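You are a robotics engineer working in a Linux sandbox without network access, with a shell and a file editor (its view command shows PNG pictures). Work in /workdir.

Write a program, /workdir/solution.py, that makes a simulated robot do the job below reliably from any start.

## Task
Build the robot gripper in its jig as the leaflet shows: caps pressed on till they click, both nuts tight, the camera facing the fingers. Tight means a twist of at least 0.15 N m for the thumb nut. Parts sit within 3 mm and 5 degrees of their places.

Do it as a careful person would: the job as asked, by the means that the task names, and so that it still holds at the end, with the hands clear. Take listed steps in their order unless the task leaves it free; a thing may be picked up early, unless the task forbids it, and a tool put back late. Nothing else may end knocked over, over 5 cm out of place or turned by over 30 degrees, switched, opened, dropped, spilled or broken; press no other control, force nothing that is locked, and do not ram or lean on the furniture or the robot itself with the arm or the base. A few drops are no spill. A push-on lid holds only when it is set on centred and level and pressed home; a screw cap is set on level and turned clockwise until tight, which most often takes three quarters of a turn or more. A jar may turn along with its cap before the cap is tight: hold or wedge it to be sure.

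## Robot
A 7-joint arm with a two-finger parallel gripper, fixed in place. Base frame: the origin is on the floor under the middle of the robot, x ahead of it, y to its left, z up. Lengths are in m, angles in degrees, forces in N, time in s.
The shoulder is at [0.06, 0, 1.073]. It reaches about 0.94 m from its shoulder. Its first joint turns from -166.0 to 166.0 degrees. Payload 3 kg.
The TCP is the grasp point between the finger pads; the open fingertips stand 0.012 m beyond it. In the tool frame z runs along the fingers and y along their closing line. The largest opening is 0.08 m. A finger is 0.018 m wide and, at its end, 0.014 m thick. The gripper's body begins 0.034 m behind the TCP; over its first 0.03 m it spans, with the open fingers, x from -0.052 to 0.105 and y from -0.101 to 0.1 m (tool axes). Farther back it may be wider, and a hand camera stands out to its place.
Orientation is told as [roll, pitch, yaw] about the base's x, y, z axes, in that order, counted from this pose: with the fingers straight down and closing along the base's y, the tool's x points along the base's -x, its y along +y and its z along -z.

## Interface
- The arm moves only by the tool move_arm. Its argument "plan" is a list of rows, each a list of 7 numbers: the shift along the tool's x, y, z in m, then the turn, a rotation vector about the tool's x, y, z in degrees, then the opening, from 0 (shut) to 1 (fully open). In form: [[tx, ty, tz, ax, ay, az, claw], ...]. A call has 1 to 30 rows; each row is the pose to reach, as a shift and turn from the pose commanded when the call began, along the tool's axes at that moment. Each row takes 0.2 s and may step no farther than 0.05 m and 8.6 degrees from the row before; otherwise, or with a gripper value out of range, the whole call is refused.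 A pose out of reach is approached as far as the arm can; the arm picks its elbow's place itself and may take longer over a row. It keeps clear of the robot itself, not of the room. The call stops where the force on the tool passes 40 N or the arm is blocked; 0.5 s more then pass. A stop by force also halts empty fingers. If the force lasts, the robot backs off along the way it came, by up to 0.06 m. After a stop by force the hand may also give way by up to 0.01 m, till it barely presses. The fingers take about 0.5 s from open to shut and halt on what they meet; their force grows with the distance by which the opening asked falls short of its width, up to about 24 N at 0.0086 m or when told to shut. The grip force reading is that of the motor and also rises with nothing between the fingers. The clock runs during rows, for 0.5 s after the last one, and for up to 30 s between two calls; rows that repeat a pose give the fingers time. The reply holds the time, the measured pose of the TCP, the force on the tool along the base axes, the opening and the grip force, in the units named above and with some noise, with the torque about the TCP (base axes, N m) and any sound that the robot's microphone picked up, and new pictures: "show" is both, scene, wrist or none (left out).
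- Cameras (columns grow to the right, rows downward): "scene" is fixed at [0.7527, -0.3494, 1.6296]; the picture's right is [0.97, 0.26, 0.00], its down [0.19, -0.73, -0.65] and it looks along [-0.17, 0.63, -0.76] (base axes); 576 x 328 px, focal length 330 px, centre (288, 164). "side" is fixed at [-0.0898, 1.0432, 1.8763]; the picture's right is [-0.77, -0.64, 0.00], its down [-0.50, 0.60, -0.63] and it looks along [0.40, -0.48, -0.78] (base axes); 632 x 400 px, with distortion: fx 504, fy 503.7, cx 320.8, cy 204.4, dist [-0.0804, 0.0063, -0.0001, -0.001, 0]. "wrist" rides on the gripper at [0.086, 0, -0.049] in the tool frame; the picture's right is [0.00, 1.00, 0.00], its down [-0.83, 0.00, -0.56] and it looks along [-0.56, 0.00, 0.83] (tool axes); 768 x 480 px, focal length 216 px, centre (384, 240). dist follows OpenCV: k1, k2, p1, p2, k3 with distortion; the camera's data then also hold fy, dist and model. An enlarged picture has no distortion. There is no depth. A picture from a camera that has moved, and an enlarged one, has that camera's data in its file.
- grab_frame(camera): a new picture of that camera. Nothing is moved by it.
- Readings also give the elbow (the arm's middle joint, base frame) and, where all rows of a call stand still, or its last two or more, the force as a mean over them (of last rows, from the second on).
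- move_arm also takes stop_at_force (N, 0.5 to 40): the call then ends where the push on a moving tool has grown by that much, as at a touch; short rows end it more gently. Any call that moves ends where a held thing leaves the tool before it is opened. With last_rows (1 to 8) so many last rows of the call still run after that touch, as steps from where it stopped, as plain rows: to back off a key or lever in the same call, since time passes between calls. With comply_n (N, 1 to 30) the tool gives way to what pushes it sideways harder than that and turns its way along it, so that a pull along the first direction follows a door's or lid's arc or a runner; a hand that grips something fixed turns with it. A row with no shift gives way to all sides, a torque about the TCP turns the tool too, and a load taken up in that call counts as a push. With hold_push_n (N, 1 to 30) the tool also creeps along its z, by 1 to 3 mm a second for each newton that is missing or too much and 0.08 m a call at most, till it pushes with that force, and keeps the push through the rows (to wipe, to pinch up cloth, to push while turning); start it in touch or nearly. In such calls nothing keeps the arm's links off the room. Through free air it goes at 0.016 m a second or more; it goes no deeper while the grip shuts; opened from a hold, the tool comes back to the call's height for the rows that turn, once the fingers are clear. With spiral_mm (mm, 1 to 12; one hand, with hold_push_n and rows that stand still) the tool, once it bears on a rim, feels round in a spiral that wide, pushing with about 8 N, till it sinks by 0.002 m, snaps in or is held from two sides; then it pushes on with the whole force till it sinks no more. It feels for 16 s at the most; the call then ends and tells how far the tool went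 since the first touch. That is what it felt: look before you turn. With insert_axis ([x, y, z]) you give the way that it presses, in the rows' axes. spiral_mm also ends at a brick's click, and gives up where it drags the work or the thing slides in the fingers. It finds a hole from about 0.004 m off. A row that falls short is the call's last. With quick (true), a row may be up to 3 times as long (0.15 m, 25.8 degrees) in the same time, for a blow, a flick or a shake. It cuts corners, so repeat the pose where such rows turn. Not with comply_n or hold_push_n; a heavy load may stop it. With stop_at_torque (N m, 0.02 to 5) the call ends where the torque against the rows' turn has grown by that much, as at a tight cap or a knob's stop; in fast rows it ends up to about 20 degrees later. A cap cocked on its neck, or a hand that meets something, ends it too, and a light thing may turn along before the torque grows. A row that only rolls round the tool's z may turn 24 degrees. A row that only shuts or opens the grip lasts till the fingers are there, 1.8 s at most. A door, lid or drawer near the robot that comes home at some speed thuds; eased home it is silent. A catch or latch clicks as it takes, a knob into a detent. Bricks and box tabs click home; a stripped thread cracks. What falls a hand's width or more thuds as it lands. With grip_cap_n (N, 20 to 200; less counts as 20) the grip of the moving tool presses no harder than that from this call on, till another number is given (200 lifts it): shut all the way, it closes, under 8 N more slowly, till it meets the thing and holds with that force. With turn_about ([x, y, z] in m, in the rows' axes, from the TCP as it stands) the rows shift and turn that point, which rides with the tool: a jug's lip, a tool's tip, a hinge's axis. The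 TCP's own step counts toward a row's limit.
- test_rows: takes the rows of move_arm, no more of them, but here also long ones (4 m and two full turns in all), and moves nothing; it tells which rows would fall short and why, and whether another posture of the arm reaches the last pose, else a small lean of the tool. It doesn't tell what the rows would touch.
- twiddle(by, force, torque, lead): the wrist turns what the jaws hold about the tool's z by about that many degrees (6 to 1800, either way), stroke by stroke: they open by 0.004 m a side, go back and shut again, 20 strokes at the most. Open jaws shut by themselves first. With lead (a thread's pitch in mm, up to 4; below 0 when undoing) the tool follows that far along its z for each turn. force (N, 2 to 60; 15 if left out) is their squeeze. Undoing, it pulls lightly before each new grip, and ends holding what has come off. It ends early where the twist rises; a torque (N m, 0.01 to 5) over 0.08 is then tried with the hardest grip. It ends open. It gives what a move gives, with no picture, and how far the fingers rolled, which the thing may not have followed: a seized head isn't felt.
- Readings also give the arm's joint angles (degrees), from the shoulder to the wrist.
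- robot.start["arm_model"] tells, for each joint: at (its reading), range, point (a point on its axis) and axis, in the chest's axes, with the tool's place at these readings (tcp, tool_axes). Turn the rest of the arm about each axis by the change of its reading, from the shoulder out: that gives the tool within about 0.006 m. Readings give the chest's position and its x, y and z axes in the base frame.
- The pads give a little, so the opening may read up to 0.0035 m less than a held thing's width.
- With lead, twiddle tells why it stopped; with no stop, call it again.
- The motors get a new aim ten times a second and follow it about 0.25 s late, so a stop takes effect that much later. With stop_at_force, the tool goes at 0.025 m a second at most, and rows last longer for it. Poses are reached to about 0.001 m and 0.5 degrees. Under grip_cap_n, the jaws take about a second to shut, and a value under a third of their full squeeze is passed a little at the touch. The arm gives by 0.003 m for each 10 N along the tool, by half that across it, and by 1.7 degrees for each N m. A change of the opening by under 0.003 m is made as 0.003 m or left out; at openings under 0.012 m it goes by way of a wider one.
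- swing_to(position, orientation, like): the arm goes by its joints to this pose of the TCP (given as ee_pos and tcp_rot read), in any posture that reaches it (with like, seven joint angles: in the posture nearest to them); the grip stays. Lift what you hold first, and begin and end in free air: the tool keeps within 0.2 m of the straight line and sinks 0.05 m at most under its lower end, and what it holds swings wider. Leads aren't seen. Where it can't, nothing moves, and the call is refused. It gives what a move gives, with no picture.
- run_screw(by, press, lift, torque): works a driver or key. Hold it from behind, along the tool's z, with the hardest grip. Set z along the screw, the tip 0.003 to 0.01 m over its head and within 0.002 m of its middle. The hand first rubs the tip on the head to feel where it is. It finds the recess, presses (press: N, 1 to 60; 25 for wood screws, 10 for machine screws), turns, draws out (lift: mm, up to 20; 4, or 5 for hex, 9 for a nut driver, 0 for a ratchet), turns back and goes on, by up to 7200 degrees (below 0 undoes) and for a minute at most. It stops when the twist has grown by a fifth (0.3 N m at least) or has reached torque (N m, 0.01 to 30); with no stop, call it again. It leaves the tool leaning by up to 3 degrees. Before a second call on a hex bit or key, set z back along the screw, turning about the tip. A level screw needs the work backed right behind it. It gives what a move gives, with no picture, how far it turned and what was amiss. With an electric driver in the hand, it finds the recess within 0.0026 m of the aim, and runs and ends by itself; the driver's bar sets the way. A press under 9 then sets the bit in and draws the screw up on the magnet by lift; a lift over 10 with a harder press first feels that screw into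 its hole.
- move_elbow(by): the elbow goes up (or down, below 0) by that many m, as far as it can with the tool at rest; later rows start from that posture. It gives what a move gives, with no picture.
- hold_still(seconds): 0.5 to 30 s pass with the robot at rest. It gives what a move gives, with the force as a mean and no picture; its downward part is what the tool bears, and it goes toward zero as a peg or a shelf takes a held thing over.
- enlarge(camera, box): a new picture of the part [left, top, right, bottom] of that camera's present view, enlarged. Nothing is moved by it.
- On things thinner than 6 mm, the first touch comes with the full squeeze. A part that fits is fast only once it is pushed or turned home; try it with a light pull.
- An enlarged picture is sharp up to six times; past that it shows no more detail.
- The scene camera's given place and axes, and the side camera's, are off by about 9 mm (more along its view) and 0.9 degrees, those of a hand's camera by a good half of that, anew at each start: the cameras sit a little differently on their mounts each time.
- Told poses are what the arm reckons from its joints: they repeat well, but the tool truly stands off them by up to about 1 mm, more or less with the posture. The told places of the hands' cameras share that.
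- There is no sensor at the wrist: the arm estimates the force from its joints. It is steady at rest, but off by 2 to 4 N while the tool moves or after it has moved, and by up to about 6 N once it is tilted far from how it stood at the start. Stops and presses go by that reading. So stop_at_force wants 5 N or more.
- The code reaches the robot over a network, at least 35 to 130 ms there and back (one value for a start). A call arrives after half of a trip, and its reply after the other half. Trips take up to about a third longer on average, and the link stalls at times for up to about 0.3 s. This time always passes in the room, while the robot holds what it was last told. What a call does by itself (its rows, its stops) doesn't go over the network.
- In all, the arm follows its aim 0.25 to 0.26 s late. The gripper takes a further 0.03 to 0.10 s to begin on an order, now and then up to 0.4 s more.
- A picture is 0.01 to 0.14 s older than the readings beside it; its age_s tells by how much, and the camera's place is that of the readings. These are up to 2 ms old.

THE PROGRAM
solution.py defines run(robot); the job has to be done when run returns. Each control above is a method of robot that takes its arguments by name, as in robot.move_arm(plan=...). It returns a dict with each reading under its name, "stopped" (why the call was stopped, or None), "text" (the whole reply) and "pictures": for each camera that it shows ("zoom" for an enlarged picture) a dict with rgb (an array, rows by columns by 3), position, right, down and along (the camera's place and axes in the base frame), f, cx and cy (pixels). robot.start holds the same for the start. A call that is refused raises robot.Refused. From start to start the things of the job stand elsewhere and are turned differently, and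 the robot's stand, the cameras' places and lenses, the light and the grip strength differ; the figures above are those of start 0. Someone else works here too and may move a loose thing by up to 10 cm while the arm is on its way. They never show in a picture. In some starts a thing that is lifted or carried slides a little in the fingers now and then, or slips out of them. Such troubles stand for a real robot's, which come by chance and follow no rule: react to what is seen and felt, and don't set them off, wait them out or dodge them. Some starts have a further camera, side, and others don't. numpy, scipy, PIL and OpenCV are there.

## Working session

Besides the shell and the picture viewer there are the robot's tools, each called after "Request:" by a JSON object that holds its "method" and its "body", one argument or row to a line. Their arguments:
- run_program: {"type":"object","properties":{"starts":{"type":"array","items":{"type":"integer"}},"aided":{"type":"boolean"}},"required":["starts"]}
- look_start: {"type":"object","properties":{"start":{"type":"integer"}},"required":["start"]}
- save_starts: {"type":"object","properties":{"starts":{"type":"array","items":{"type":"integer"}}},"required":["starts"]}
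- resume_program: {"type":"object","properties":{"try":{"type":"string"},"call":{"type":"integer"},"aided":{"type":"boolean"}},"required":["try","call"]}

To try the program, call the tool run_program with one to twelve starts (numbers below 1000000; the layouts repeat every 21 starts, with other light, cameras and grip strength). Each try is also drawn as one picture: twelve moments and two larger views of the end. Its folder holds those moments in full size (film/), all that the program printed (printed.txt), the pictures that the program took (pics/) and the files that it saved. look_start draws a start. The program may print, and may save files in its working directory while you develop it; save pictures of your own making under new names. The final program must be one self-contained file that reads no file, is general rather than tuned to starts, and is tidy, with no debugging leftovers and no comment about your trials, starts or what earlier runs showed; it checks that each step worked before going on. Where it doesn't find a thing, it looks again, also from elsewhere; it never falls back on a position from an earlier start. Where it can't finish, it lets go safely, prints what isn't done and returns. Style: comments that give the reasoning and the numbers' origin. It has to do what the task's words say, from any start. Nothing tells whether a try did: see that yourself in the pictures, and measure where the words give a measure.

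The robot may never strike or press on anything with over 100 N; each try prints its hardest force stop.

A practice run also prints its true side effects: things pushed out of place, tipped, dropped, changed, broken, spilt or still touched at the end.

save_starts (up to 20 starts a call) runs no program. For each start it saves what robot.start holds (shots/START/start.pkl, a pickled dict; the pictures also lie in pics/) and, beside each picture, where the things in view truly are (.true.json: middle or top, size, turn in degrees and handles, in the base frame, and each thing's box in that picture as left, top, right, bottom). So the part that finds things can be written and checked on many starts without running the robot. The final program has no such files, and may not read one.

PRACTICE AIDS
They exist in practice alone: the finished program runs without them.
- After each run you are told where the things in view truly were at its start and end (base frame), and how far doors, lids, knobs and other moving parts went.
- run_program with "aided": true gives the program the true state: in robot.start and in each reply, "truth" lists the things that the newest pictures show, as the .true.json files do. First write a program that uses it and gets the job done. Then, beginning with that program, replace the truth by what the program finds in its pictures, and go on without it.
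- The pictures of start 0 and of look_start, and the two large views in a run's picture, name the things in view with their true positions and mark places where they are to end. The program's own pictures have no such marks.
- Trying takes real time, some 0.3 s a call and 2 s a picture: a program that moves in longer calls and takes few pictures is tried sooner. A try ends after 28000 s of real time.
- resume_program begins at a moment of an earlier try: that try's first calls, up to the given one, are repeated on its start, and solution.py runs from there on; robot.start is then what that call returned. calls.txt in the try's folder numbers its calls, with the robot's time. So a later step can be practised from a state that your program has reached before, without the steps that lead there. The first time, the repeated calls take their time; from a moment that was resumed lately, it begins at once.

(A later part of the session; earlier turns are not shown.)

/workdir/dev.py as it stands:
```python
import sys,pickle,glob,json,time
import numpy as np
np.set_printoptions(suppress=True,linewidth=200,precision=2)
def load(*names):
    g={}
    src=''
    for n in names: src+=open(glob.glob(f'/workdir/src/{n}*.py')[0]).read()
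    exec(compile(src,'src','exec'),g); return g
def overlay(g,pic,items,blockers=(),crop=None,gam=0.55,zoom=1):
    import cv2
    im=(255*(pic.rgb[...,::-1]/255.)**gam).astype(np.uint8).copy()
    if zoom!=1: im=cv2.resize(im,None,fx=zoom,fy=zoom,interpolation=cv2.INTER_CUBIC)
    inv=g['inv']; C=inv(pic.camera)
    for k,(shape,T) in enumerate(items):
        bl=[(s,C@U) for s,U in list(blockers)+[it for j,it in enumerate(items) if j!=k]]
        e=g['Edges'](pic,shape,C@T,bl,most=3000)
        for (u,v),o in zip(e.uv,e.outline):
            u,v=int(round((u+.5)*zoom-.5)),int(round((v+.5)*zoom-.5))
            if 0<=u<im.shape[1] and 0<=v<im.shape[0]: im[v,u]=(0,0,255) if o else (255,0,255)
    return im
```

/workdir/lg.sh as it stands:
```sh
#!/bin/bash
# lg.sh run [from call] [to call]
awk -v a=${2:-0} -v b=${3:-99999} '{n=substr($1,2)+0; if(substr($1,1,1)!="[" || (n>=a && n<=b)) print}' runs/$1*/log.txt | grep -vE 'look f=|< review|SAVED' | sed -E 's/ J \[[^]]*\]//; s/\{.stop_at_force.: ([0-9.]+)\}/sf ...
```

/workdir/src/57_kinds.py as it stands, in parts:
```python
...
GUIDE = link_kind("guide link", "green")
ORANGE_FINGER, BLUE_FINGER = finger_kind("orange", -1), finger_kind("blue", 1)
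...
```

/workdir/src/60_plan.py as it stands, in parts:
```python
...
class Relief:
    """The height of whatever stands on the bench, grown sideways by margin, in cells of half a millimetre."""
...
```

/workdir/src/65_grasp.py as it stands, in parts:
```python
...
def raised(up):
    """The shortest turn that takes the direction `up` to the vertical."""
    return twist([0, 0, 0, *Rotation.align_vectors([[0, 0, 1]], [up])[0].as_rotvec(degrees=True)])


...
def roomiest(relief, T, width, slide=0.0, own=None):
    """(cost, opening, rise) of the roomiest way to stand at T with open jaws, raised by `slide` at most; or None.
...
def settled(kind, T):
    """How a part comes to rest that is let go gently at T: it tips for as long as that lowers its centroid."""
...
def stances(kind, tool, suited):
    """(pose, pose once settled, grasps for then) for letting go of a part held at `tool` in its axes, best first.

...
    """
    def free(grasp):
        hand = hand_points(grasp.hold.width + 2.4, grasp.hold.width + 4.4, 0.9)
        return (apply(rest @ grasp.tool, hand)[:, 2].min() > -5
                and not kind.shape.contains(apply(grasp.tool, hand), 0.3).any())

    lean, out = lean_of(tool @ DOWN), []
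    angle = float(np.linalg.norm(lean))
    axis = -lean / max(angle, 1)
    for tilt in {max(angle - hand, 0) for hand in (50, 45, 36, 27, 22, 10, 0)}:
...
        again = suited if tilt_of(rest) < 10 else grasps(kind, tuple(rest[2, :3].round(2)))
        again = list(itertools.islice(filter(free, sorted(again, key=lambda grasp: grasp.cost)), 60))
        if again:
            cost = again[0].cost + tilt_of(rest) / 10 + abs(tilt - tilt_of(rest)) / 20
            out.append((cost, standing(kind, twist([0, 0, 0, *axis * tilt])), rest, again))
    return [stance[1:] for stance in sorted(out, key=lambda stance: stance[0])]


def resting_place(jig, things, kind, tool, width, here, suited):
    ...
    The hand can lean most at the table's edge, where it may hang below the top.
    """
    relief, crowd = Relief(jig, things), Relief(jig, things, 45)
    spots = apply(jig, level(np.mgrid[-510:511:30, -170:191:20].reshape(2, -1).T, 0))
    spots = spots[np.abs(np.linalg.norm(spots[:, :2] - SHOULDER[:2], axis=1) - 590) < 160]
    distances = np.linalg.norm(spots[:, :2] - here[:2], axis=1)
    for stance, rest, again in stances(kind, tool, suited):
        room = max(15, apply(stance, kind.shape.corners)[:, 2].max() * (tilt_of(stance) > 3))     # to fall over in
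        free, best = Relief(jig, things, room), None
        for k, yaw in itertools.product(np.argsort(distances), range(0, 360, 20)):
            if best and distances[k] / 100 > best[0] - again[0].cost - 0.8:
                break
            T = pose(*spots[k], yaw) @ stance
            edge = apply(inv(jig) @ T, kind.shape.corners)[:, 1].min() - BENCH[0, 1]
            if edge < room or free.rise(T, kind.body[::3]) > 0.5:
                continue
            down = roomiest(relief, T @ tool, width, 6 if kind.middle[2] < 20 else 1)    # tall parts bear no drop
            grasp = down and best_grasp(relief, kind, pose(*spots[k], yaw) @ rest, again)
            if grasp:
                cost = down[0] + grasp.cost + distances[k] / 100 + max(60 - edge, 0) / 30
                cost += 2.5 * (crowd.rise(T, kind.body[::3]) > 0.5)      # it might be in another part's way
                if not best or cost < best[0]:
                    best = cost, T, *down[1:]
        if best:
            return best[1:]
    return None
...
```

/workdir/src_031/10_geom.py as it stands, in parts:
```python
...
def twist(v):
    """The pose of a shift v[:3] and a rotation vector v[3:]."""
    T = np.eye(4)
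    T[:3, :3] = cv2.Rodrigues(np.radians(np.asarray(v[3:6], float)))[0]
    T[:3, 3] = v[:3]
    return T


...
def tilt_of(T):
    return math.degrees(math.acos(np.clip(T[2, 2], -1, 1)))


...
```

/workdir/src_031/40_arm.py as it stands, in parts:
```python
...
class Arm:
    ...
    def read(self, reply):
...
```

```bash
cd /workdir && cat > t37.py <<'EOF'
from dev import *
g=load('00','10','20','30','40','50','55','57','60','65','70'); globals().update({k:v for k,v in g.items() if not k.startswith('__')})
for kind,n in ((BLUE_FINGER,[0.95,-0.31,0]),(BLUE_FINGER,[-0.98,0.21,0]),(GUIDE,[0,1,0])):
    n=np.array(n,float); n/=np.linalg.norm(n); axis=np.cross([0,0,-1],n)
    R=raised(-n)
    print(kind.name,n.round(2),[ (t,round(tilt_of(settled(kind,twist([0,0,0,*(-axis*t)]))))) for t in range(20,91,5)])
EOF
python t37.py
```

```text
blue finger [ 0.95 -0.31  0.  ] [(20, 0), (25, 0), (30, 0), (35, 0), (40, 0), (45, 0), (50, 0), (55, 0), (60, 90), (65, 90), (70, 90), (75, 90), (80, 90), (85, 90), (90, 90)]
blue finger [-0.98  0.21  0.  ] [(20, 0), (25, 0), (30, 0), (35, 0), (40, 0), (45, 0), (50, 0), (55, 0), (60, 55), (65, 90), (70, 90), (75, 90), (80, 90), (85, 90), (90, 90)]
guide link [0. 1. 0.] [(20, 0), (25, 0), (30, 0), (35, 0), (40, 0), (45, 90), (50, 90), (55, 90), (60, 90), (65, 90), (70, 90), (75, 90), (80, 90), (85, 90), (90, 90)]
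```

```bash
cd /workdir && python - <<'EOF'
p='src/65_grasp.py'; s=open(p).read()
s=s.replace("""    The hand turns it toward upright by leaning; a rolled hand can push it some 30 degrees farther as it opens.
""","""    The hand turns it toward upright by leaning; a rolled hand can push it on by about as much again as it opens.
""")
s=s.replace("""        rest = settled(kind, twist([0, 0, 0, *axis * max(tilt - 30 * abs(axis @ tool[:3, 0]), 0)]))
""","""        push = min(angle - tilt, 25) * abs(axis @ tool[:3, 0])
        rest = settled(kind, twist([0, 0, 0, *axis * max(tilt - push, 0)]))
""")
s=s.replace("""            down = roomiest(relief, T @ tool, width, 6 if kind.middle[2] < 20 else 1)    # tall parts bear no drop
""","""            down = roomiest(relief, T @ tool, width, drop)
""")
s=s.replace("""        free, best = Relief(jig, things, room), None
""","""        drop = 1 if kind.middle[2] >= 20 else 6 if tilt_of(stance) < 20 else 10       # a tall part would topple
        free, best = Relief(jig, things, room), None
""")
open(p,'w').write(s)
EOF
timeout 560 python t21.py 7 "blue finger" "orange finger" "guide link" "camera" 2>&1 | tail -30
```

```text
blue finger down [-0.   -0.09  1.  ] tilt 175 ['h2 lean 130->94 d0', 'h4 lean 90->63 d9', 'OK'] 11s
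blue finger down [-0.98  0.21 -0.  ] tilt 90 ['h4 lean 90->54 d9', 'OK'] 5s
blue finger down [ 0.95 -0.31 -0.  ] tilt 90 ['h4 lean 90->63 d9', 'OK'] 11s
blue finger down [-0. -0. -1.] tilt 0 ['OK'] 0s
orange finger down [ 0.   -0.09  1.  ] tilt 175 ['h1 lean 130->80 d3', 'OK'] 2s
orange finger down [ 0.98  0.21 -0.  ] tilt 90 ['h4 lean 90->45 d9', 'OK'] 4s
orange finger down [-0.95 -0.31  0.  ] tilt 90 ['h4 lean 90->63 d9', 'OK'] 7s
orange finger down [-0. -0. -1.] tilt 0 ['OK'] 0s
guide link down [ 0.  1. -0.] tilt 90 ['h3 lean 45->9 d6', 'OK'] 6s
guide link down [ 0. -1. -0.] tilt 90 ['h3 lean 45->9 d6', 'OK'] 6s
guide link down [ 0. -0. -1.] tilt 0 ['OK'] 0s
guide link down [-0.12 -0.02  0.99] tilt 173 ['h1 lean 143->98 d7', 'h3 lean 45->9 d6', 'OK'] 16s
camera down [ 0.52  0.83 -0.21] tilt 78 ['pinch lean 65->29 d1', 'h0 lean 47->0 d0', 'OK'] 7s
camera down [ 0.07  0.82 -0.57] tilt 55 ['h0 lean 47->0 d0', 'OK'] 3s
camera down [0.71 0.71 0.  ] tilt 90 ['pinch lean 45->0 d0', 'OK'] 1s
camera down [-0.71  0.71  0.  ] tilt 90 ['pinch lean 45->0 d0', 'OK'] 1s
camera down [-0.34  0.83  0.44] tilt 116 ['pinch lean 71->35 d0', 'h0 lean 46->0 d0', 'OK'] 3s
camera down [0.34 0.83 0.44] tilt 116 ['pinch lean 74->29 d1', 'h0 lean 46->0 d0', 'OK'] 2s
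camera down [0.   0.49 0.87] tilt 151 ['h0 lean 106->96 d0', 'h0 lean 45->0 d0', 'OK'] 8s
camera down [-0.52  0.83 -0.21] tilt 78 ['pinch lean 48->0 d0', 'OK'] 1s
camera down [-0.22  0.82 -0.53] tilt 58 ['h0 lean 49->0 d0', 'OK'] 2s
camera down [ 0. -1.  0.] tilt 90 ['h0 lean 45->0 d0', 'OK'] 2s
camera down [ 0.8  -0.   -0.59] tilt 54 ['h1 lean 46->0 d0', 'OK'] 3s
camera down [-1. -0.  0.] tilt 90 ['h1 lean 75->75 d0', 'h1 lean 45->0 d0', 'OK'] 4s
camera down [-0.8  -0.   -0.59] tilt 54 ['h1 lean 46->0 d0', 'OK'] 2s
camera down [ 0.  0. -1.] tilt 0 ['OK'] 0s
camera down [1. 0. 0.] tilt 90 ['h1 lean 45->0 d0', 'OK'] 1s
camera down [0. 1. 0.] tilt 90 ['h0 lean 45->0 d0', 'OK'] 2s
camera down [-0. -0.  1.] tilt 180 ['h0 lean 135->90 d0', 'h0 lean 45->0 d0', 'OK'] 1s
```

```bash
cd /workdir && timeout 560 python t21.py 0 "cover" "frame" 2>&1 | tail -30
```

```text
cover down [ 0.   -0.27  0.96] tilt 164 ['NOGRASP'] 8s
cover down [-0. -1.  0.] tilt 90 ['h0 lean 45->0 d0', 'OK'] 1s
cover down [-0.  1. -0.] tilt 90 ['h0 lean 45->9 d0', 'OK'] 5s
cover down [-1.  0.  0.] tilt 90 ['h1 lean 45->0 d2', 'OK'] 2s
cover down [0.82 0.57 0.  ] tilt 90 ['pinch lean 50->14 d5', 'OK'] 5s
cover down [ 1. -0. -0.] tilt 90 ['h1 lean 45->0 d5', 'OK'] 2s
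cover down [-0.82  0.57  0.  ] tilt 90 ['pinch lean 50->14 d5', 'OK'] 5s
cover down [-0. -0. -1.] tilt 0 ['OK'] 0s
frame down [ 0.99 -0.    0.1 ] tilt 96 ['NOGRASP'] 32s
frame down [-0.57 -0.82  0.  ] tilt 90 ['NOGRASP'] 9s
frame down [ 0.57 -0.82 -0.  ] tilt 90 ['NOGRASP'] 5s
frame down [ 0.48 -0.61  0.63] tilt 129 ['NOGRASP'] 1s
frame down [0.79 0.51 0.34] tilt 110 ['NOGRASP'] 16s
frame down [-0.99 -0.    0.1 ] tilt 96 ['NOGRASP'] 66s
frame down [-0.62 -0.61  0.49] tilt 119 ['NOGRASP'] 1s
frame down [-0.79  0.51  0.34] tilt 110 ['NOGRASP'] 17s
frame down [ 0.   -0.42  0.91] tilt 155 ['NOGRASP'] 29s
frame down [-0.    0.98  0.2 ] tilt 102 ['h1 lean 57->21 d0', 'OK'] 2s
frame down [-0.    0.17  0.98] tilt 170 ['lean 125 NOPLACE'] 6s
frame down [-0. -1.  0.] tilt 90 ['lean 45 NOPLACE'] 5s
frame down [-0. -0. -1.] tilt 0 ['OK'] 0s
```

```bash
cd /workdir && cat mk.py && cat devwrap.py | head -120 && ls runs/031_start29 | head -50 | tr '\n' ' ' && cat probes/drop.py
```

```text
"""mk.py [until] [run call [statefile]] [+probe.py] -> dev solution.py"""
import sys,glob,base64,zlib,ast,pickle
extra=[a[1:] for a in sys.argv if a.startswith('+')]; a=[x for x in sys.argv if not x.startswith('+')]
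until=int(a[1]) if len(a)>1 else 99
res=None
if len(a)>3:
    d=glob.glob(f'/workdir/runs/{a[2]}*')[0]
    st=pickle.load(open(f'{d}/{a[4]}.pkl' if len(a)>4 else f'{d}/s{int(a[3]):03d}.pkl','rb'))
    if isinstance(st,tuple): st=st[-1]
    res=(int(a[3]),base64.b64encode(zlib.compress(pickle.dumps(st))).decode())
src=''.join(open(f).read() for f in sorted(glob.glob('/workdir/src/[0-8]*.py')))
src+=f'\n_UNTIL={until}\n_RESUME={res!r}\n'+open('/workdir/devwrap.py').read()+''.join(open(f).read() for f in extra)
ast.parse(src); open('/workdir/solution.py','w').write(src); print(len(src.splitlines()),'lines')


# ================================================================ DEV ONLY
import pickle as _pk, time as _tm, base64 as _b64, traceback as _tb, zlib as _zl
np.set_printoptions(suppress=True, linewidth=200, precision=2)
_LOG = open('log.txt', 'w'); _S = dict(calls=0, pics=0, t0=_tm.time(), pic=None, builder=None)
def _log(*a):
    print('[%d %.0f]' % (_S['calls'], _tm.time() - _S['t0']), *a, file=_LOG); _LOG.flush()
class _Robot:
    def __init__(s, r): s._r = r; s.start = r.start; s.Refused = r.Refused
    def __getattr__(s, n):
        f = getattr(s._r, n)
        def g(**k):
            _S['calls'] += 1
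            r = f(**k)
            if n not in ('enlarge', 'grab_frame'):
                extra = {a: b for a, b in r.items() if a not in ('clock','ee_pos','tcp_rot','wrist_force','moment','width','finger_force','joint angles','elbow','chest position','chest axes','text','pictures','stopped','truth','mean force') and b is not None and not a.startswith(('joints allow','stopped in'))}
                _log('   ', n, len(k.get('plan', ())), {a: b for a, b in k.items() if a != 'plan'} or '', 't%.0f' % r['clock'], np.array(r['ee_pos']) * 1000, np.array(r['tcp_rot']), 'F', np.array(r['wrist_force']), 'w%.1f' % (r['width'] * 1000), 'g%.0f' % r['finger_force'], 'J', np.array(r['joint angles']).round().astype(int), 'STOP ' + str(r['stopped']).split('; the commanded')[0] if r.get('stopped') else '', extra or '')
                if n != 'move_arm' or 'spiral_mm' in k or 'click' in r['text'] or 'thud' in r['text']: _log('      TEXT', r['text'][:900].replace('\n', ' | '))
            return r
        return g
_look = Arm.look
def _look2(s, points=None):
    p = _look(s, points); p.n = _S['calls']; _S['pic'] = p
    _pk.dump((dict(rgb=cv2.imencode('.png', p.rgb)[1], f=p.f, cx=p.cx + .5, cy=p.cy + .5), p.tool, s.mount, p.width, _state(_S['builder'])), open('p%03d.pkl' % p.n, 'wb'))
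    _log('    look f=%.0f' % p.f); return p
Arm.look = _look2
_fit = Fit.__init__
def _fit2(s, *a, **k):
    _fit(s, *a, **k); _S.setdefault('fits', []).append(s)
Fit.__init__ = _fit2
def _draw(name, fits):
    p = _S['pic']; im = (255 * (p.rgb[..., ::-1] / 255.) ** 0.6).astype(np.uint8).copy()
    for f in fits:
        for e, place in getattr(f, 'seen', []):
            if e.picture is not p: continue
            T = place(f.x); uv = p.pixels(apply(T, e.points)); ok = (e.weight > 0) & (np.abs(e.misses(T)) < 0.3)
            for (u, v), o in zip(np.rint(uv).astype(int), ok):
                if 0 <= u < im.shape[1] and 0 <= v < im.shape[0]: im[v, u] = (0, 255, 0) if o else (0, 0, 255)
    cv2.putText(im, name, (4, 14), 0, 0.5, (0, 255, 255), 1)
    cv2.imwrite('o%03d_%s.jpg' % (p.n, name.split()[0]), im, [1, 92])
def _fmt(v):
    if isinstance(v, np.ndarray) and v.shape == (4, 4):
        be = _S['builder'].bench
        U = inv(be.jig) @ v if be.jig is not None else v
        return str(np.r_[U[:3, 3], yaw_of(U), tilt_of(U)].round(1))
    if isinstance(v, np.ndarray) and v.shape == (3,):
        be = _S['builder'].bench
        return str((apply(inv(be.jig), v) if be.jig is not None else v).round(1))
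    if isinstance(v, Loose): return '%s %.2f %s' % (v.kind.name, v.score, _fmt(v.T))
    if isinstance(v, Grasp): return 'grasp(hold %s w%s tool %s lean %.0f open %.1f cost %.1f turn %s)' % (v.hold.middle, v.hold.width, np.r_[v.tool[:3, 3], yaw_of(v.tool @ DOWN)].round(1), tilt_of(v.tool @ DOWN), v.opening, v.cost, None if v.turn is None else round(yaw_of(v.turn)))
    if isinstance(v, (Step, Kind)): return v.name
    if isinstance(v, tuple): return '(' + ', '.join(_fmt(x) for x in v) + ')'
    if isinstance(v, (list, dict, Picture)): return '.'
    if isinstance(v, float): return '%.2f' % v
    return str(v) if len(str(v)) < 80 else '.'
def _trace(cls, name, fits=0, pre=False, quiet=False):
    f = getattr(cls, name) if cls else globals()[name]
    def g(*a, **k):
        s = a[0]; args = a[1:] if cls else [x for x in a if isinstance(x, (Kind, Step))]
        if pre: _log('>', name, *[_fmt(x) for x in args])
        n0 = len(_S.setdefault('fits', [])); t = _tm.process_time(); pic0 = _S['pic']
        h0 = getattr(s, 'held', None)
        try: r = f(*a, **k)
        except Lost: _log('<', name, 'LOST'); raise
        if name == 'look_at_held': pv = apply(h0, s.grasp.hold.middle); _log('      HELD', s.kind.name, s.grasp.hold.middle, untwist(pose(*-pv) @ s.held @ inv(h0) @ pose(*pv)))
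        if name == 'close_on': seen = inv(s.arm.T) @ a[1].T; _log('      OFF', apply(seen, a[2].hold.middle) - apply(inv(a[2].tool), a[2].hold.middle), 'width', s.arm.width)
        dt = _tm.process_time() - t
        if not quiet or dt > 3: _log('<', name, *[_fmt(x) for x in args], '->', _fmt(r), 'cpu %.1f' % dt)
        fs = _S['fits'][n0:]
        if fits:
            best = sorted(fs, key=lambda q: -q.count)
            for q in best[:fits]: _log('      fit sup %.2f share %.2f n %d x' % (q.support, q.share, q.count), q.x[:30], 'err', q.error[:6])
            if fs and _S['pic'] is not None: _draw(name + ' ' + ' '.join(_fmt(x) for x in args)[:40], best[:1])
        if fits or name in ('review', 'set_up', 'find_fixtures', 'search'): del _S['fits'][n0:]
        if name == 'find_fixtures': _log('      fixtures', *[_fmt(T) for _, T in s.fixtures], 'jig', np.r_[s.jig[:3, 3], yaw_of(s.jig)], 'mount', untwist(inv(s.arm.told_mount) @ s.arm.mount))
        return r
    setattr(cls, name, g) if cls else globals().__setitem__(name, g)
_KINDS = {st.kind.name: st.kind for st in STEPS}
def _state(b):
    be = b.bench; shapes = [f[0] for f in FIXTURES]
    return dict(mount=b.arm.mount, told=b.arm.told_mount, lens={k: v for k, v in b.arm.lens.items() if k in ('f', 'cx', 'cy')}, opening=b.arm.opening, jig=be.jig, T=b.arm.T, width=b.arm.width,
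                fixtures=[(shapes.index(s), T) for s, T in be.fixtures], loose=[(p.score, p.kind.name, p.T) for p in be.loose], built=[STEPS.index(s) for s in be.built],
                kind=b.kind and b.kind.name, held=b.held, grasp=b.grasp and (tuple(b.grasp.hold), *b.grasp[1:]))
def _restore(b, st):
    be = b.bench; a = b.arm
    a.mount, a.told_mount, a.opening = st['mount'], st['told'], st['opening']; a.lens = dict(st['lens'], rgb=np.zeros((480, 768, 3), np.uint8))
    be.jig = st['jig']; be.fixtures = [(FIXTURES[k][0], T) for k, T in st['fixtures']]
    be.loose = [Loose(s, _KINDS[n], T) for s, n, T in st['loose']]; be.built = [STEPS[k] for k in st['built']]
    b.kind = st['kind'] and _KINDS[st['kind']]; b.held = st['held']; b.grasp = st['grasp'] and Grasp(Hold(*st['grasp'][0]), *st['grasp'][1:])
def _save():
    b = _S['builder']
    if b.kind is None:
        _pk.dump(_state(b), open('s%03d.pkl' % _S['calls'], 'wb')); _log('SAVED', _S['calls'], 'built', len(b.bench.built))
for _n in ('set_up', 'find_fixtures', 'confirm'): _trace(Bench, _n)
_trace(Bench, 'review', quiet=True); _trace(Bench, 'travel', quiet=True)
for _n in ('inspect', 'search'): _trace(Bench, _n, pre=True)
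_trace(Bench, 'refit', 2); _trace(Bench, 'measure', 1); _trace(None, 'find_pose', 3); _trace(None, 'resting_place'); _trace(None, 'drag_plan')
for _n in ('look_at_held', 'check'): _trace(Builder, _n, 1)
for _n in ('close_on', 'lower', 'next_part'): _trace(Builder, _n)
for _n in ('shut_in', 'suited', 'choose'): _trace(Builder, _n, quiet=True)
for _n in ('do', 'pick', 'put_down', 'insert', 'press', 'tighten', 'recover', 'centre', 'withdraw', 'drag'): _trace(Builder, _n, pre=True)
_sits = sits
def sits(kind, T, seat):
    off = inv(seat) @ T; r = _sits(kind, T, seat)
    _log('      SITS', kind.name, r, apply(off, kind.middle) - kind.middle, 'yaw %.1f tilt %.1f' % (yaw_of(off), tilt_of(off))); return r
_init = Builder.__init__
def _init2(s, robot):
    if _RESUME:
        robot.start = dict(robot.start, pictures={'wrist': dict(right=[1, 0, 0], down=[0, 1, 0], along=[0, 0, 1], position=[0, 0, 0])})
    _S['builder'] = s; _init(s, robot)
    do = s.do
    def do2(step):
        if step in s.bench.built: return
        _save(); _log('      loose', '; '.join(_fmt(x) for x in s.bench.loose))
        if STEPS.index(step) >= _UNTIL: raise GiveUp('dev stop')
        return do(step)
    s.do = do2
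    if _RESUME:
        _restore(s, _pk.loads(_zl.decompress(_b64.b64decode(_RESUME[1])))); _S['calls'] = _RESUME[0]
calls.txt film film.png log.txt o034_refit.jpg o037_refit.jpg o050_find_pose.jpg o053_refit.jpg o056_refit.jpg o060_look_at_held.jpg o066_refit.jpg o069_refit.jpg o073_look_at_held.jpg o073_measure.jpg o080_check.jpg o080_measure.jpg o082_refit.jpg o085_refit.jpg o097_find_pose.jpg o100_refit.jpg o103_refit.jpg o106_look_at_held.jpg o112_refit.jpg o115_refit.jpg o120_look_at_held.jpg o120_measure.jpg o128_check.jpg o128_measure.jpg o131_refit.jpg o134_refit.jpg o138_look_at_held.jpg o138_measure.jpg o145_check.jpg o145_measure.jpg o148_refit.jpg o151_refit.jpg o163_find_pose.jpg o165_refit.jpg o168_refit.jpg o172_look_at_held.jpg o172_measure.jpg o178_look_at_held.jpg o178_measure.jpg o186_check.jpg o186_measure.jpg o188_refit.jpg o191_refit.jpg o203_find_pose.jpg o206_refit.jpg o209_refit.jpg 

# ---- practice probe: lets parts fall on the way, to exercise the recovery
import random as _rd
_rng = _rd.Random(); _D = dict(armed=False, done=set(), step=None)
_carry = Builder.carry
def _carry2(s, T):
    key = len(s.bench.built)
    _D['armed'] = key not in _D['done'] and _rng.random() < 0.55
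    _D['done'].add(key)
    try: return _carry(s, T)
    finally: _D['armed'] = False
Builder.carry = _carry2
_ga = _Robot.__getattr__
def _ga2(s, n):
    g = _ga(s, n)
    if n != 'move_arm': return g
    def h(**k):
        if not _D['armed'] or len(k['plan']) < 6: return g(**k)
        _D['armed'] = False
        plan = [list(r) for r in k['plan']]; i = _rng.randrange(2, len(plan) - 1)
        plan = plan[:i + 2]
        for r in plan[i:]: r[6] = min(1, (_S['builder'].arm.width + 10) / 80)
        _log('DROP', _S['builder'].kind.name, 'row', i, 'of', len(k['plan']))
        g(plan=plan)
        r = g(plan=[[0, 0, 0, 0, 0, 0, 0.0]])
        return dict(r, stopped='the held thing left the tool')
    return h
_Robot.__getattr__ = _ga2
```

```bash
cd /workdir && sed -n 120,200p devwrap.py; python mk.py 9 031_start29 310 p310; W=170 ./lg.sh 031_start29 290 330 | grep -aE '\] [<>] ' | head -20
```

```text
        _restore(s, _pk.loads(_zl.decompress(_b64.b64decode(_RESUME[1])))); _S['calls'] = _RESUME[0]
        if Builder.build is _build: s.build = lambda: [s.do(step) for step in STEPS]
_build = Builder.build
Builder.__init__ = _init2
_run = run
def run(robot):
    try: _run(_Robot(robot))
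    except Exception: _log(_tb.format_exc()); print(_tb.format_exc())
    b = _S['builder']; print('built', len(b.bench.built), 'calls', _S['calls'], 'real %.0f s' % (_tm.time() - _S['t0']), 'cpu %.0f' % _tm.process_time())
2228 lines
[290 1586] < measure . . -> .
[290 1586] < check right finger -> True
[290 1586] < do right finger -> None
[290 1586] > do left finger
[290 1587] < next_part left finger -> blue finger 0.81 [-446.9 -39.9 0. -92.8 0. ]
[290 1587] > pick blue finger 0.81 [-446.9 -39.9 0. -92.8 0. ]
[293 1596] < refit blue finger 0.81 [-446.9 -39.9 0. -92.8 0. ] . . -> blue finger 1.00 [-447.8 -39.7 -1.1 -92.8 0. ]
[293 1596] < confirm blue finger 0.81 [-446.9 -39.9 0. -92.8 0. ] -> blue finger 1.00 [-447.8 -39.7 -1.1 -92.8 0. ]
[296 1604] < refit blue finger 1.00 [-447.8 -39.7 -1.1 -92.8 0. ] . . -> blue finger 1.00 [-447.5 -39. -0.6 -92.8 0. ]
[297 1606] < close_on blue finger 1.00 [-447.5 -39. -0.6 -92.8 0. ] grasp(hold (21.5, 83.5, 14) w34 tool [ 21.5 83.5 23.2 180. ] lean 0 open 44.0 cost 3.9 turn 0) -> True
[297 1606] < pick blue finger 0.81 [-446.9 -39.9 0. -92.8 0. ] -> True
[297 1606] > insert left finger
[299 1613] < insert LOST
[299 1613] > recover
[300 1615] > search blue finger [-288.8 -13.9 26.7]
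[302 1620] > inspect blue finger [-318.3 -18.2 8. ]
[308 1646] < find_pose blue finger -> (0.96, [-371.4 -35.9 6.7 25.5 90.4])
[308 1646] < inspect blue finger [-318.3 -18.2 8. ] -> blue finger 1.00 [-371.4 -35.9 6.7 25.5 90.4]
[308 1646] < search blue finger [-288.8 -13.9 26.7] -> blue finger 1.00 [-371.4 -35.9 6.7 25.5 90.4]
[308 1646] < recover -> blue finger 1.00 [-371.4 -35.9 6.7 25.5 90.4]
```

Request:
{"method": "resume_program", "body": {
  "try": "031_start29",
  "call": 310
}}

```text
start 29: the program ran to its end; ended at 1027 s after 88 calls; force stops 0; side effects: none; picture: runs/033_start29/film.png
truly, at the start (base frame, m): gripper frame middle [0.592, 0.105, 0.764], turned 134.0 degrees; servo middle [0.441, 0.213, 0.76], turned -119.0 degrees; pinion middle [0.45, -0.057, 0.744], turned 134.0 degrees; gear link middle [0.681, 0.345, 0.748], turned 99.0 degrees; guide link middle [0.748, -0.135, 0.748], turned 97.0 degrees; finger middle [0.531, 0.311, 0.743], turned 177.0 degrees; finger pad middle [0.429, -0.224, 0.745], turned 80.0 degrees; gear link middle [0.494, -0.332, 0.748], turned 47.0 degrees; guide link middle [0.539, -0.208, 0.748], turned -1.0 degrees; finger middle [0.709, -0.213, 0.743], turned 101.0 degrees; finger pad middle [0.614, -0.229, 0.745], turned -83.0 degrees; cover middle [0.618, -0.391, 0.745], turned -90.0 degrees; wrist camera middle [0.643, 0.239, 0.753], turned 115.0 degrees; pin cap middle [0.748, -0.367, 0.741], turned 87.0 degrees; pin cap middle [0.463, -0.105, 0.741], turned -131.0 degrees; pin cap middle [0.679, -0.309, 0.741], turned -58.0 degrees
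truly, at the end (base frame, m): gripper frame middle [0.567, -0.09, 0.796], turned -90.0 degrees; servo middle [0.555, -0.098, 0.774], turned -90.0 degrees; pinion middle [0.555, -0.108, 0.798], turned 88.0 degrees; gear link middle [0.601, -0.059, 0.802], turned 40.0 degrees; guide link middle [0.64, -0.063, 0.802], turned 40.0 degrees; finger middle [0.673, -0.049, 0.807], turned -92.0 degrees; finger pad middle [0.429, -0.224, 0.745], turned 80.0 degrees; gear link middle [0.602, -0.122, 0.802], turned -39.0 degrees; guide link middle [0.64, -0.118, 0.802], turned -39.0 degrees; finger middle [0.674, -0.133, 0.807], turned -90.0 degrees; finger pad middle [0.614, -0.229, 0.745], turned -83.0 degrees; cover middle [0.618, -0.391, 0.745], turned -90.0 degrees; wrist camera middle [0.644, 0.186, 0.747], turned -21.0 degrees; pin cap middle [0.748, -0.367, 0.741], turned 87.0 degrees; pin cap middle [0.463, -0.105, 0.741], turned -131.0 degrees; pin cap middle [0.679, -0.309, 0.741], turned -58.0 degrees
Stopped: dev stop
Not done: cap of the right gear link, cap of the right guide link, cap of the left gear link, cap of the left guide link, right pad, left pad, cover, right nut, left nut, camera
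built 9 calls 398 real 293 s cpu 38
```

```bash
cd /workdir && W=190 ./lg.sh 033_start29 | grep -aE '\] [<>] ' | grep -avE 'look_at_held|measure|< refit'
```

```text
[310 0] > do left finger
[310 0] < next_part left finger -> blue finger 1.00 [-371.4 -35.9 6.7 25.5 90.4]
[310 0] > pick blue finger 1.00 [-371.4 -35.9 6.7 25.5 90.4]
[312 3] < confirm blue finger 1.00 [-371.4 -35.9 6.7 25.5 90.4] -> blue finger 1.00 [-372. -36.2 6.7 24.4 90. ]
[316 9] < close_on blue finger 1.00 [-372. -36.3 6.8 23.3 89.6] grasp(hold (14.6, 50, 5) w10 tool [ 9.1 51.8 5. -108.1] lean 90 open 20.0 cost 18.2 turn None) -> True
[316 9] < pick blue finger 1.00 [-371.4 -35.9 6.7 25.5 90.4] -> True
[316 9] > put_down
[316 14] < resting_place blue finger -> ([-254. -116.6 6.5 140.9 54. ], 16.00, 8.98)
[319 41] < resting_place blue finger -> ([ 283.8 -149.3 6.5 100.9 54. ], 16.00, 8.98)
[327 74] > search blue finger [ 240. -130. 13.]
[330 80] > inspect blue finger [ 249.3 -104.7 8. ]
[336 101] < find_pose blue finger -> (0.95, [ 292.5 -128.9 9.2 -133.3 174.5])
[336 101] < inspect blue finger [ 249.3 -104.7 8. ] -> blue finger 1.00 [ 292.5 -128.9 9.2 -133.3 174.5]
[336 101] < search blue finger [ 240. -130. 13.] -> blue finger 1.00 [ 292.5 -128.9 9.2 -133.3 174.5]
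[336 101] < put_down -> None
[336 101] < next_part left finger -> blue finger 1.00 [ 292.5 -128.9 9.2 -133.3 174.5]
[336 101] > pick blue finger 1.00 [ 292.5 -128.9 9.2 -133.3 174.5]
[338 108] < confirm blue finger 1.00 [ 292.5 -128.9 9.2 -133.3 174.5] -> blue finger 1.00 [ 292.7 -129. 8.9 -133.3 173.9]
[342 115] < close_on blue finger 1.00 [ 292.1 -128.9 10.1 -133.4 174.7] grasp(hold (14.6, 50, 5) w16 tool [15.5 52.2 -6.2 67.5] lean 144 open 26.0 cost 38.0 turn None) -> True
[342 115] < pick blue finger 1.00 [ 292.5 -128.9 9.2 -133.3 174.5] -> True
[342 115] > put_down
[342 116] < resting_place blue finger -> ([ 479.5 -82.5 8.6 -154.2 93.9], 24.00, 1.79)
[350 136] > search blue finger [480. -70. 55.3]
[352 141] > inspect blue finger [522.6 -67.2 8. ]
[358 162] < find_pose blue finger -> (0.93, [475.3 -87.4 6.7 13.8 89.6])
[358 162] < inspect blue finger [522.6 -67.2 8. ] -> blue finger 1.00 [475.3 -87.4 6.7 13.8 89.6]
[358 162] < search blue finger [480. -70. 55.3] -> blue finger 1.00 [475.3 -87.4 6.7 13.8 89.6]
[358 162] < put_down -> None
[358 162] < next_part left finger -> blue finger 1.00 [475.3 -87.4 6.7 13.8 89.6]
[358 162] > pick blue finger 1.00 [475.3 -87.4 6.7 13.8 89.6]
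[361 174] < confirm blue finger 1.00 [475.3 -87.4 6.7 13.8 89.6] -> blue finger 1.00 [475.9 -87.4 7.4 14.8 89.8]
[365 181] < close_on blue finger 1.00 [476.1 -87.5 7.8 16.7 90.2] grasp(hold (14.6, 50, 5) w10 tool [17.8 49.3 5. 77.3] lean 90 open 20.0 cost 18.0 turn None) -> True
[365 181] < pick blue finger 1.00 [475.3 -87.4 6.7 13.8 89.6] -> True
[365 181] > put_down
[365 185] < resting_place blue finger -> ([ 463.3 -141. 7.1 -61.8 54. ], 16.00, 9.28)
[372 209] > search blue finger [ 510. -130. 13.2]
[374 214] > inspect blue finger [ 511. -136.2 8. ]
[380 235] < find_pose blue finger -> (0.95, [ 463.5 -140.1 -1.1 -70.1 0.5])
[380 235] < inspect blue finger [ 511. -136.2 8. ] -> blue finger 1.00 [ 463.5 -140.1 -1.1 -70.1 0.5]
[380 235] < search blue finger [ 510. -130. 13.2] -> blue finger 1.00 [ 463.5 -140.1 -1.1 -70.1 0.5]
[380 235] < put_down -> None
[380 235] < next_part left finger -> blue finger 1.00 [ 463.5 -140.1 -1.1 -70.1 0.5]
[380 235] > pick blue finger 1.00 [ 463.5 -140.1 -1.1 -70.1 0.5]
[382 243] < confirm blue finger 1.00 [ 463.5 -140.1 -1.1 -70.1 0.5] -> blue finger 1.00 [ 462.9 -139.8 -1.1 -70. 0. ]
[386 250] < close_on blue finger 1.00 [ 462.4 -139.4 -0.5 -70. 0. ] grasp(hold (21.5, 83.5, 14) w34 tool [ 21.5 83.5 23.2 180. ] lean 0 open 44.0 cost 4.2 turn 0) -> True
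[386 250] < pick blue finger 1.00 [ 463.5 -140.1 -1.1 -70.1 0.5] -> True
[386 250] > insert left finger
[393 282] < lower left finger [-53.5 42.2 63. -1.2 0.1] 0.00 False -> True
[396 289] < insert left finger -> True
[397 290] < check left finger -> True
[397 290] < do left finger -> None
[397 290] > withdraw
[398 293] < withdraw -> None
```

```bash
cd /workdir && W=260 ./lg.sh 033_start29 316 328 | cut -c1-260
```

```text
[316 9] mv 1 t798 [565.7 232.1 749.4] [ 0.1 0. 114.8] F [-1.3 0.9 1.5] w9.6 g41 
[316 9] OFF [-0.56 0.36 -0.17] width 9.6
[316 9] < close_on blue finger 1.00 [-372. -36.3 6.8 23.3 89.6] grasp(hold (14.6, 50, 5) w10 tool [ 9.1 51.8 5. -108.1] lean 90 open 20.0 cost 18.2 turn None) -> True
[316 9] < pick blue finger 1.00 [-371.4 -35.9 6.7 25.5 90.4] -> True
[316 9] > put_down
[316 14] < resting_place blue finger -> ([-254. -116.6 6.5 140.9 54. ], 16.00, 8.98)
[317 29] mv 22 t808 [500.5 210.1 774.3] [ 5.5 -20.1 6.2] F [ 0.6 -0.7 2. ] w9.6 g41 
[318 33] mv 18 t810 [471.2 208.5 780.3] [ 25.5 -15.1 -38.7] F [ 1.5 -2.9 1.9] w9.6 g41 {'out of reach, approached as far as the arm can': 'row 8 (row 8: joint 2, 7 at its end (1 is at the shoulder); short by 0.005 m and 7.0 degrees)'}
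[319 37] mv 9 t812 [470.8 208.3 839.7] [ 25.5 -15.1 -38.7] F [ 0.4 -1.4 0.8] w9.6 g41 
[319 41] < resting_place blue finger -> ([ 283.8 -149.3 6.5 100.9 54. ], 16.00, 8.98)
[320 55] mv 22 t822 [444.4 -98.2 781.2] [ 30.5 -6.6 -81.9] F [ 1. -0.3 2. ] w9.6 g41 
[321 61] mv 20 t826 [ 450.5 -325.9 778.6] [ 36.1 0.4 -107.3] F [ 0.2 -1.6 1.5] w9.6 g41 {'out of reach, approached as far as the arm can': 'row 18 (row 18: joint 2, 7 at its end (1 is at the shoulder); short by 0.006 m and 1.0 degrees)'}
[322 63] mv 5 sf6 t827 [ 450.2 -326.1 769.5] [ 35.6 0.3 -107.3] F [ 0. -2.1 0.6] w9.6 g41 {'out of reach, approached as far as the arm can': 'row 4 (row 4: joint 2, 7 at its end (1 is at the shoulder); short by 0.005 m and 1.0 degrees)'}
[323 65] HELD blue finger (14.6, 50, 5) [-0.11 0.04 -0.21 -0.15 0.04 -0.11]
[323 65] < look_at_held -> .
[323 65] fit sup 1.00 share 1.00 n 188 x [-0.11 0.03 -0.25 -0.14 -0. -0.11] err [0.2 0.07 0.18 0.39 0.22 0.04]
[324 67] mv 9 sf6 t829 [ 450.3 -326.4 764.1] [ 35.6 0.3 -107.3] F [ 0.1 -1.7 2.2] w9.6 g41 {'out of reach, approached as far as the arm can': 'row 6 (row 6: joint 2, 7 at its end (1 is at the shoulder); short by 0.003 m and 1.0 degrees)'}
[325 68] mv 1 t831 [ 450.3 -326.4 764.1] [ 35.6 0.3 -107.3] F [ 0.1 -1.6 2.3] w15.6 g0 
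[326 71] mv 13 sf15 t834 [ 434.3 -321.9 767. ] [ 35.6 0.3 -107.3] F [ 1.4 -1.8 -0.3] w15.6 g0 
[327 74] mv 12 sf15 t837 [ 411.7 -314.9 800.4] [ 35.6 0.3 -107.3] F [ 0.4 -2.1 1.1] w15.6 g0 
[327 74] > search blue finger [ 240. -130. 13.]
[328 78] mv 22 t842 [ 455.4 -330.1 974.8] [ 0. 7.7 -9.5] F [-0.4 1.3 0. ] w80.0 g0 
```

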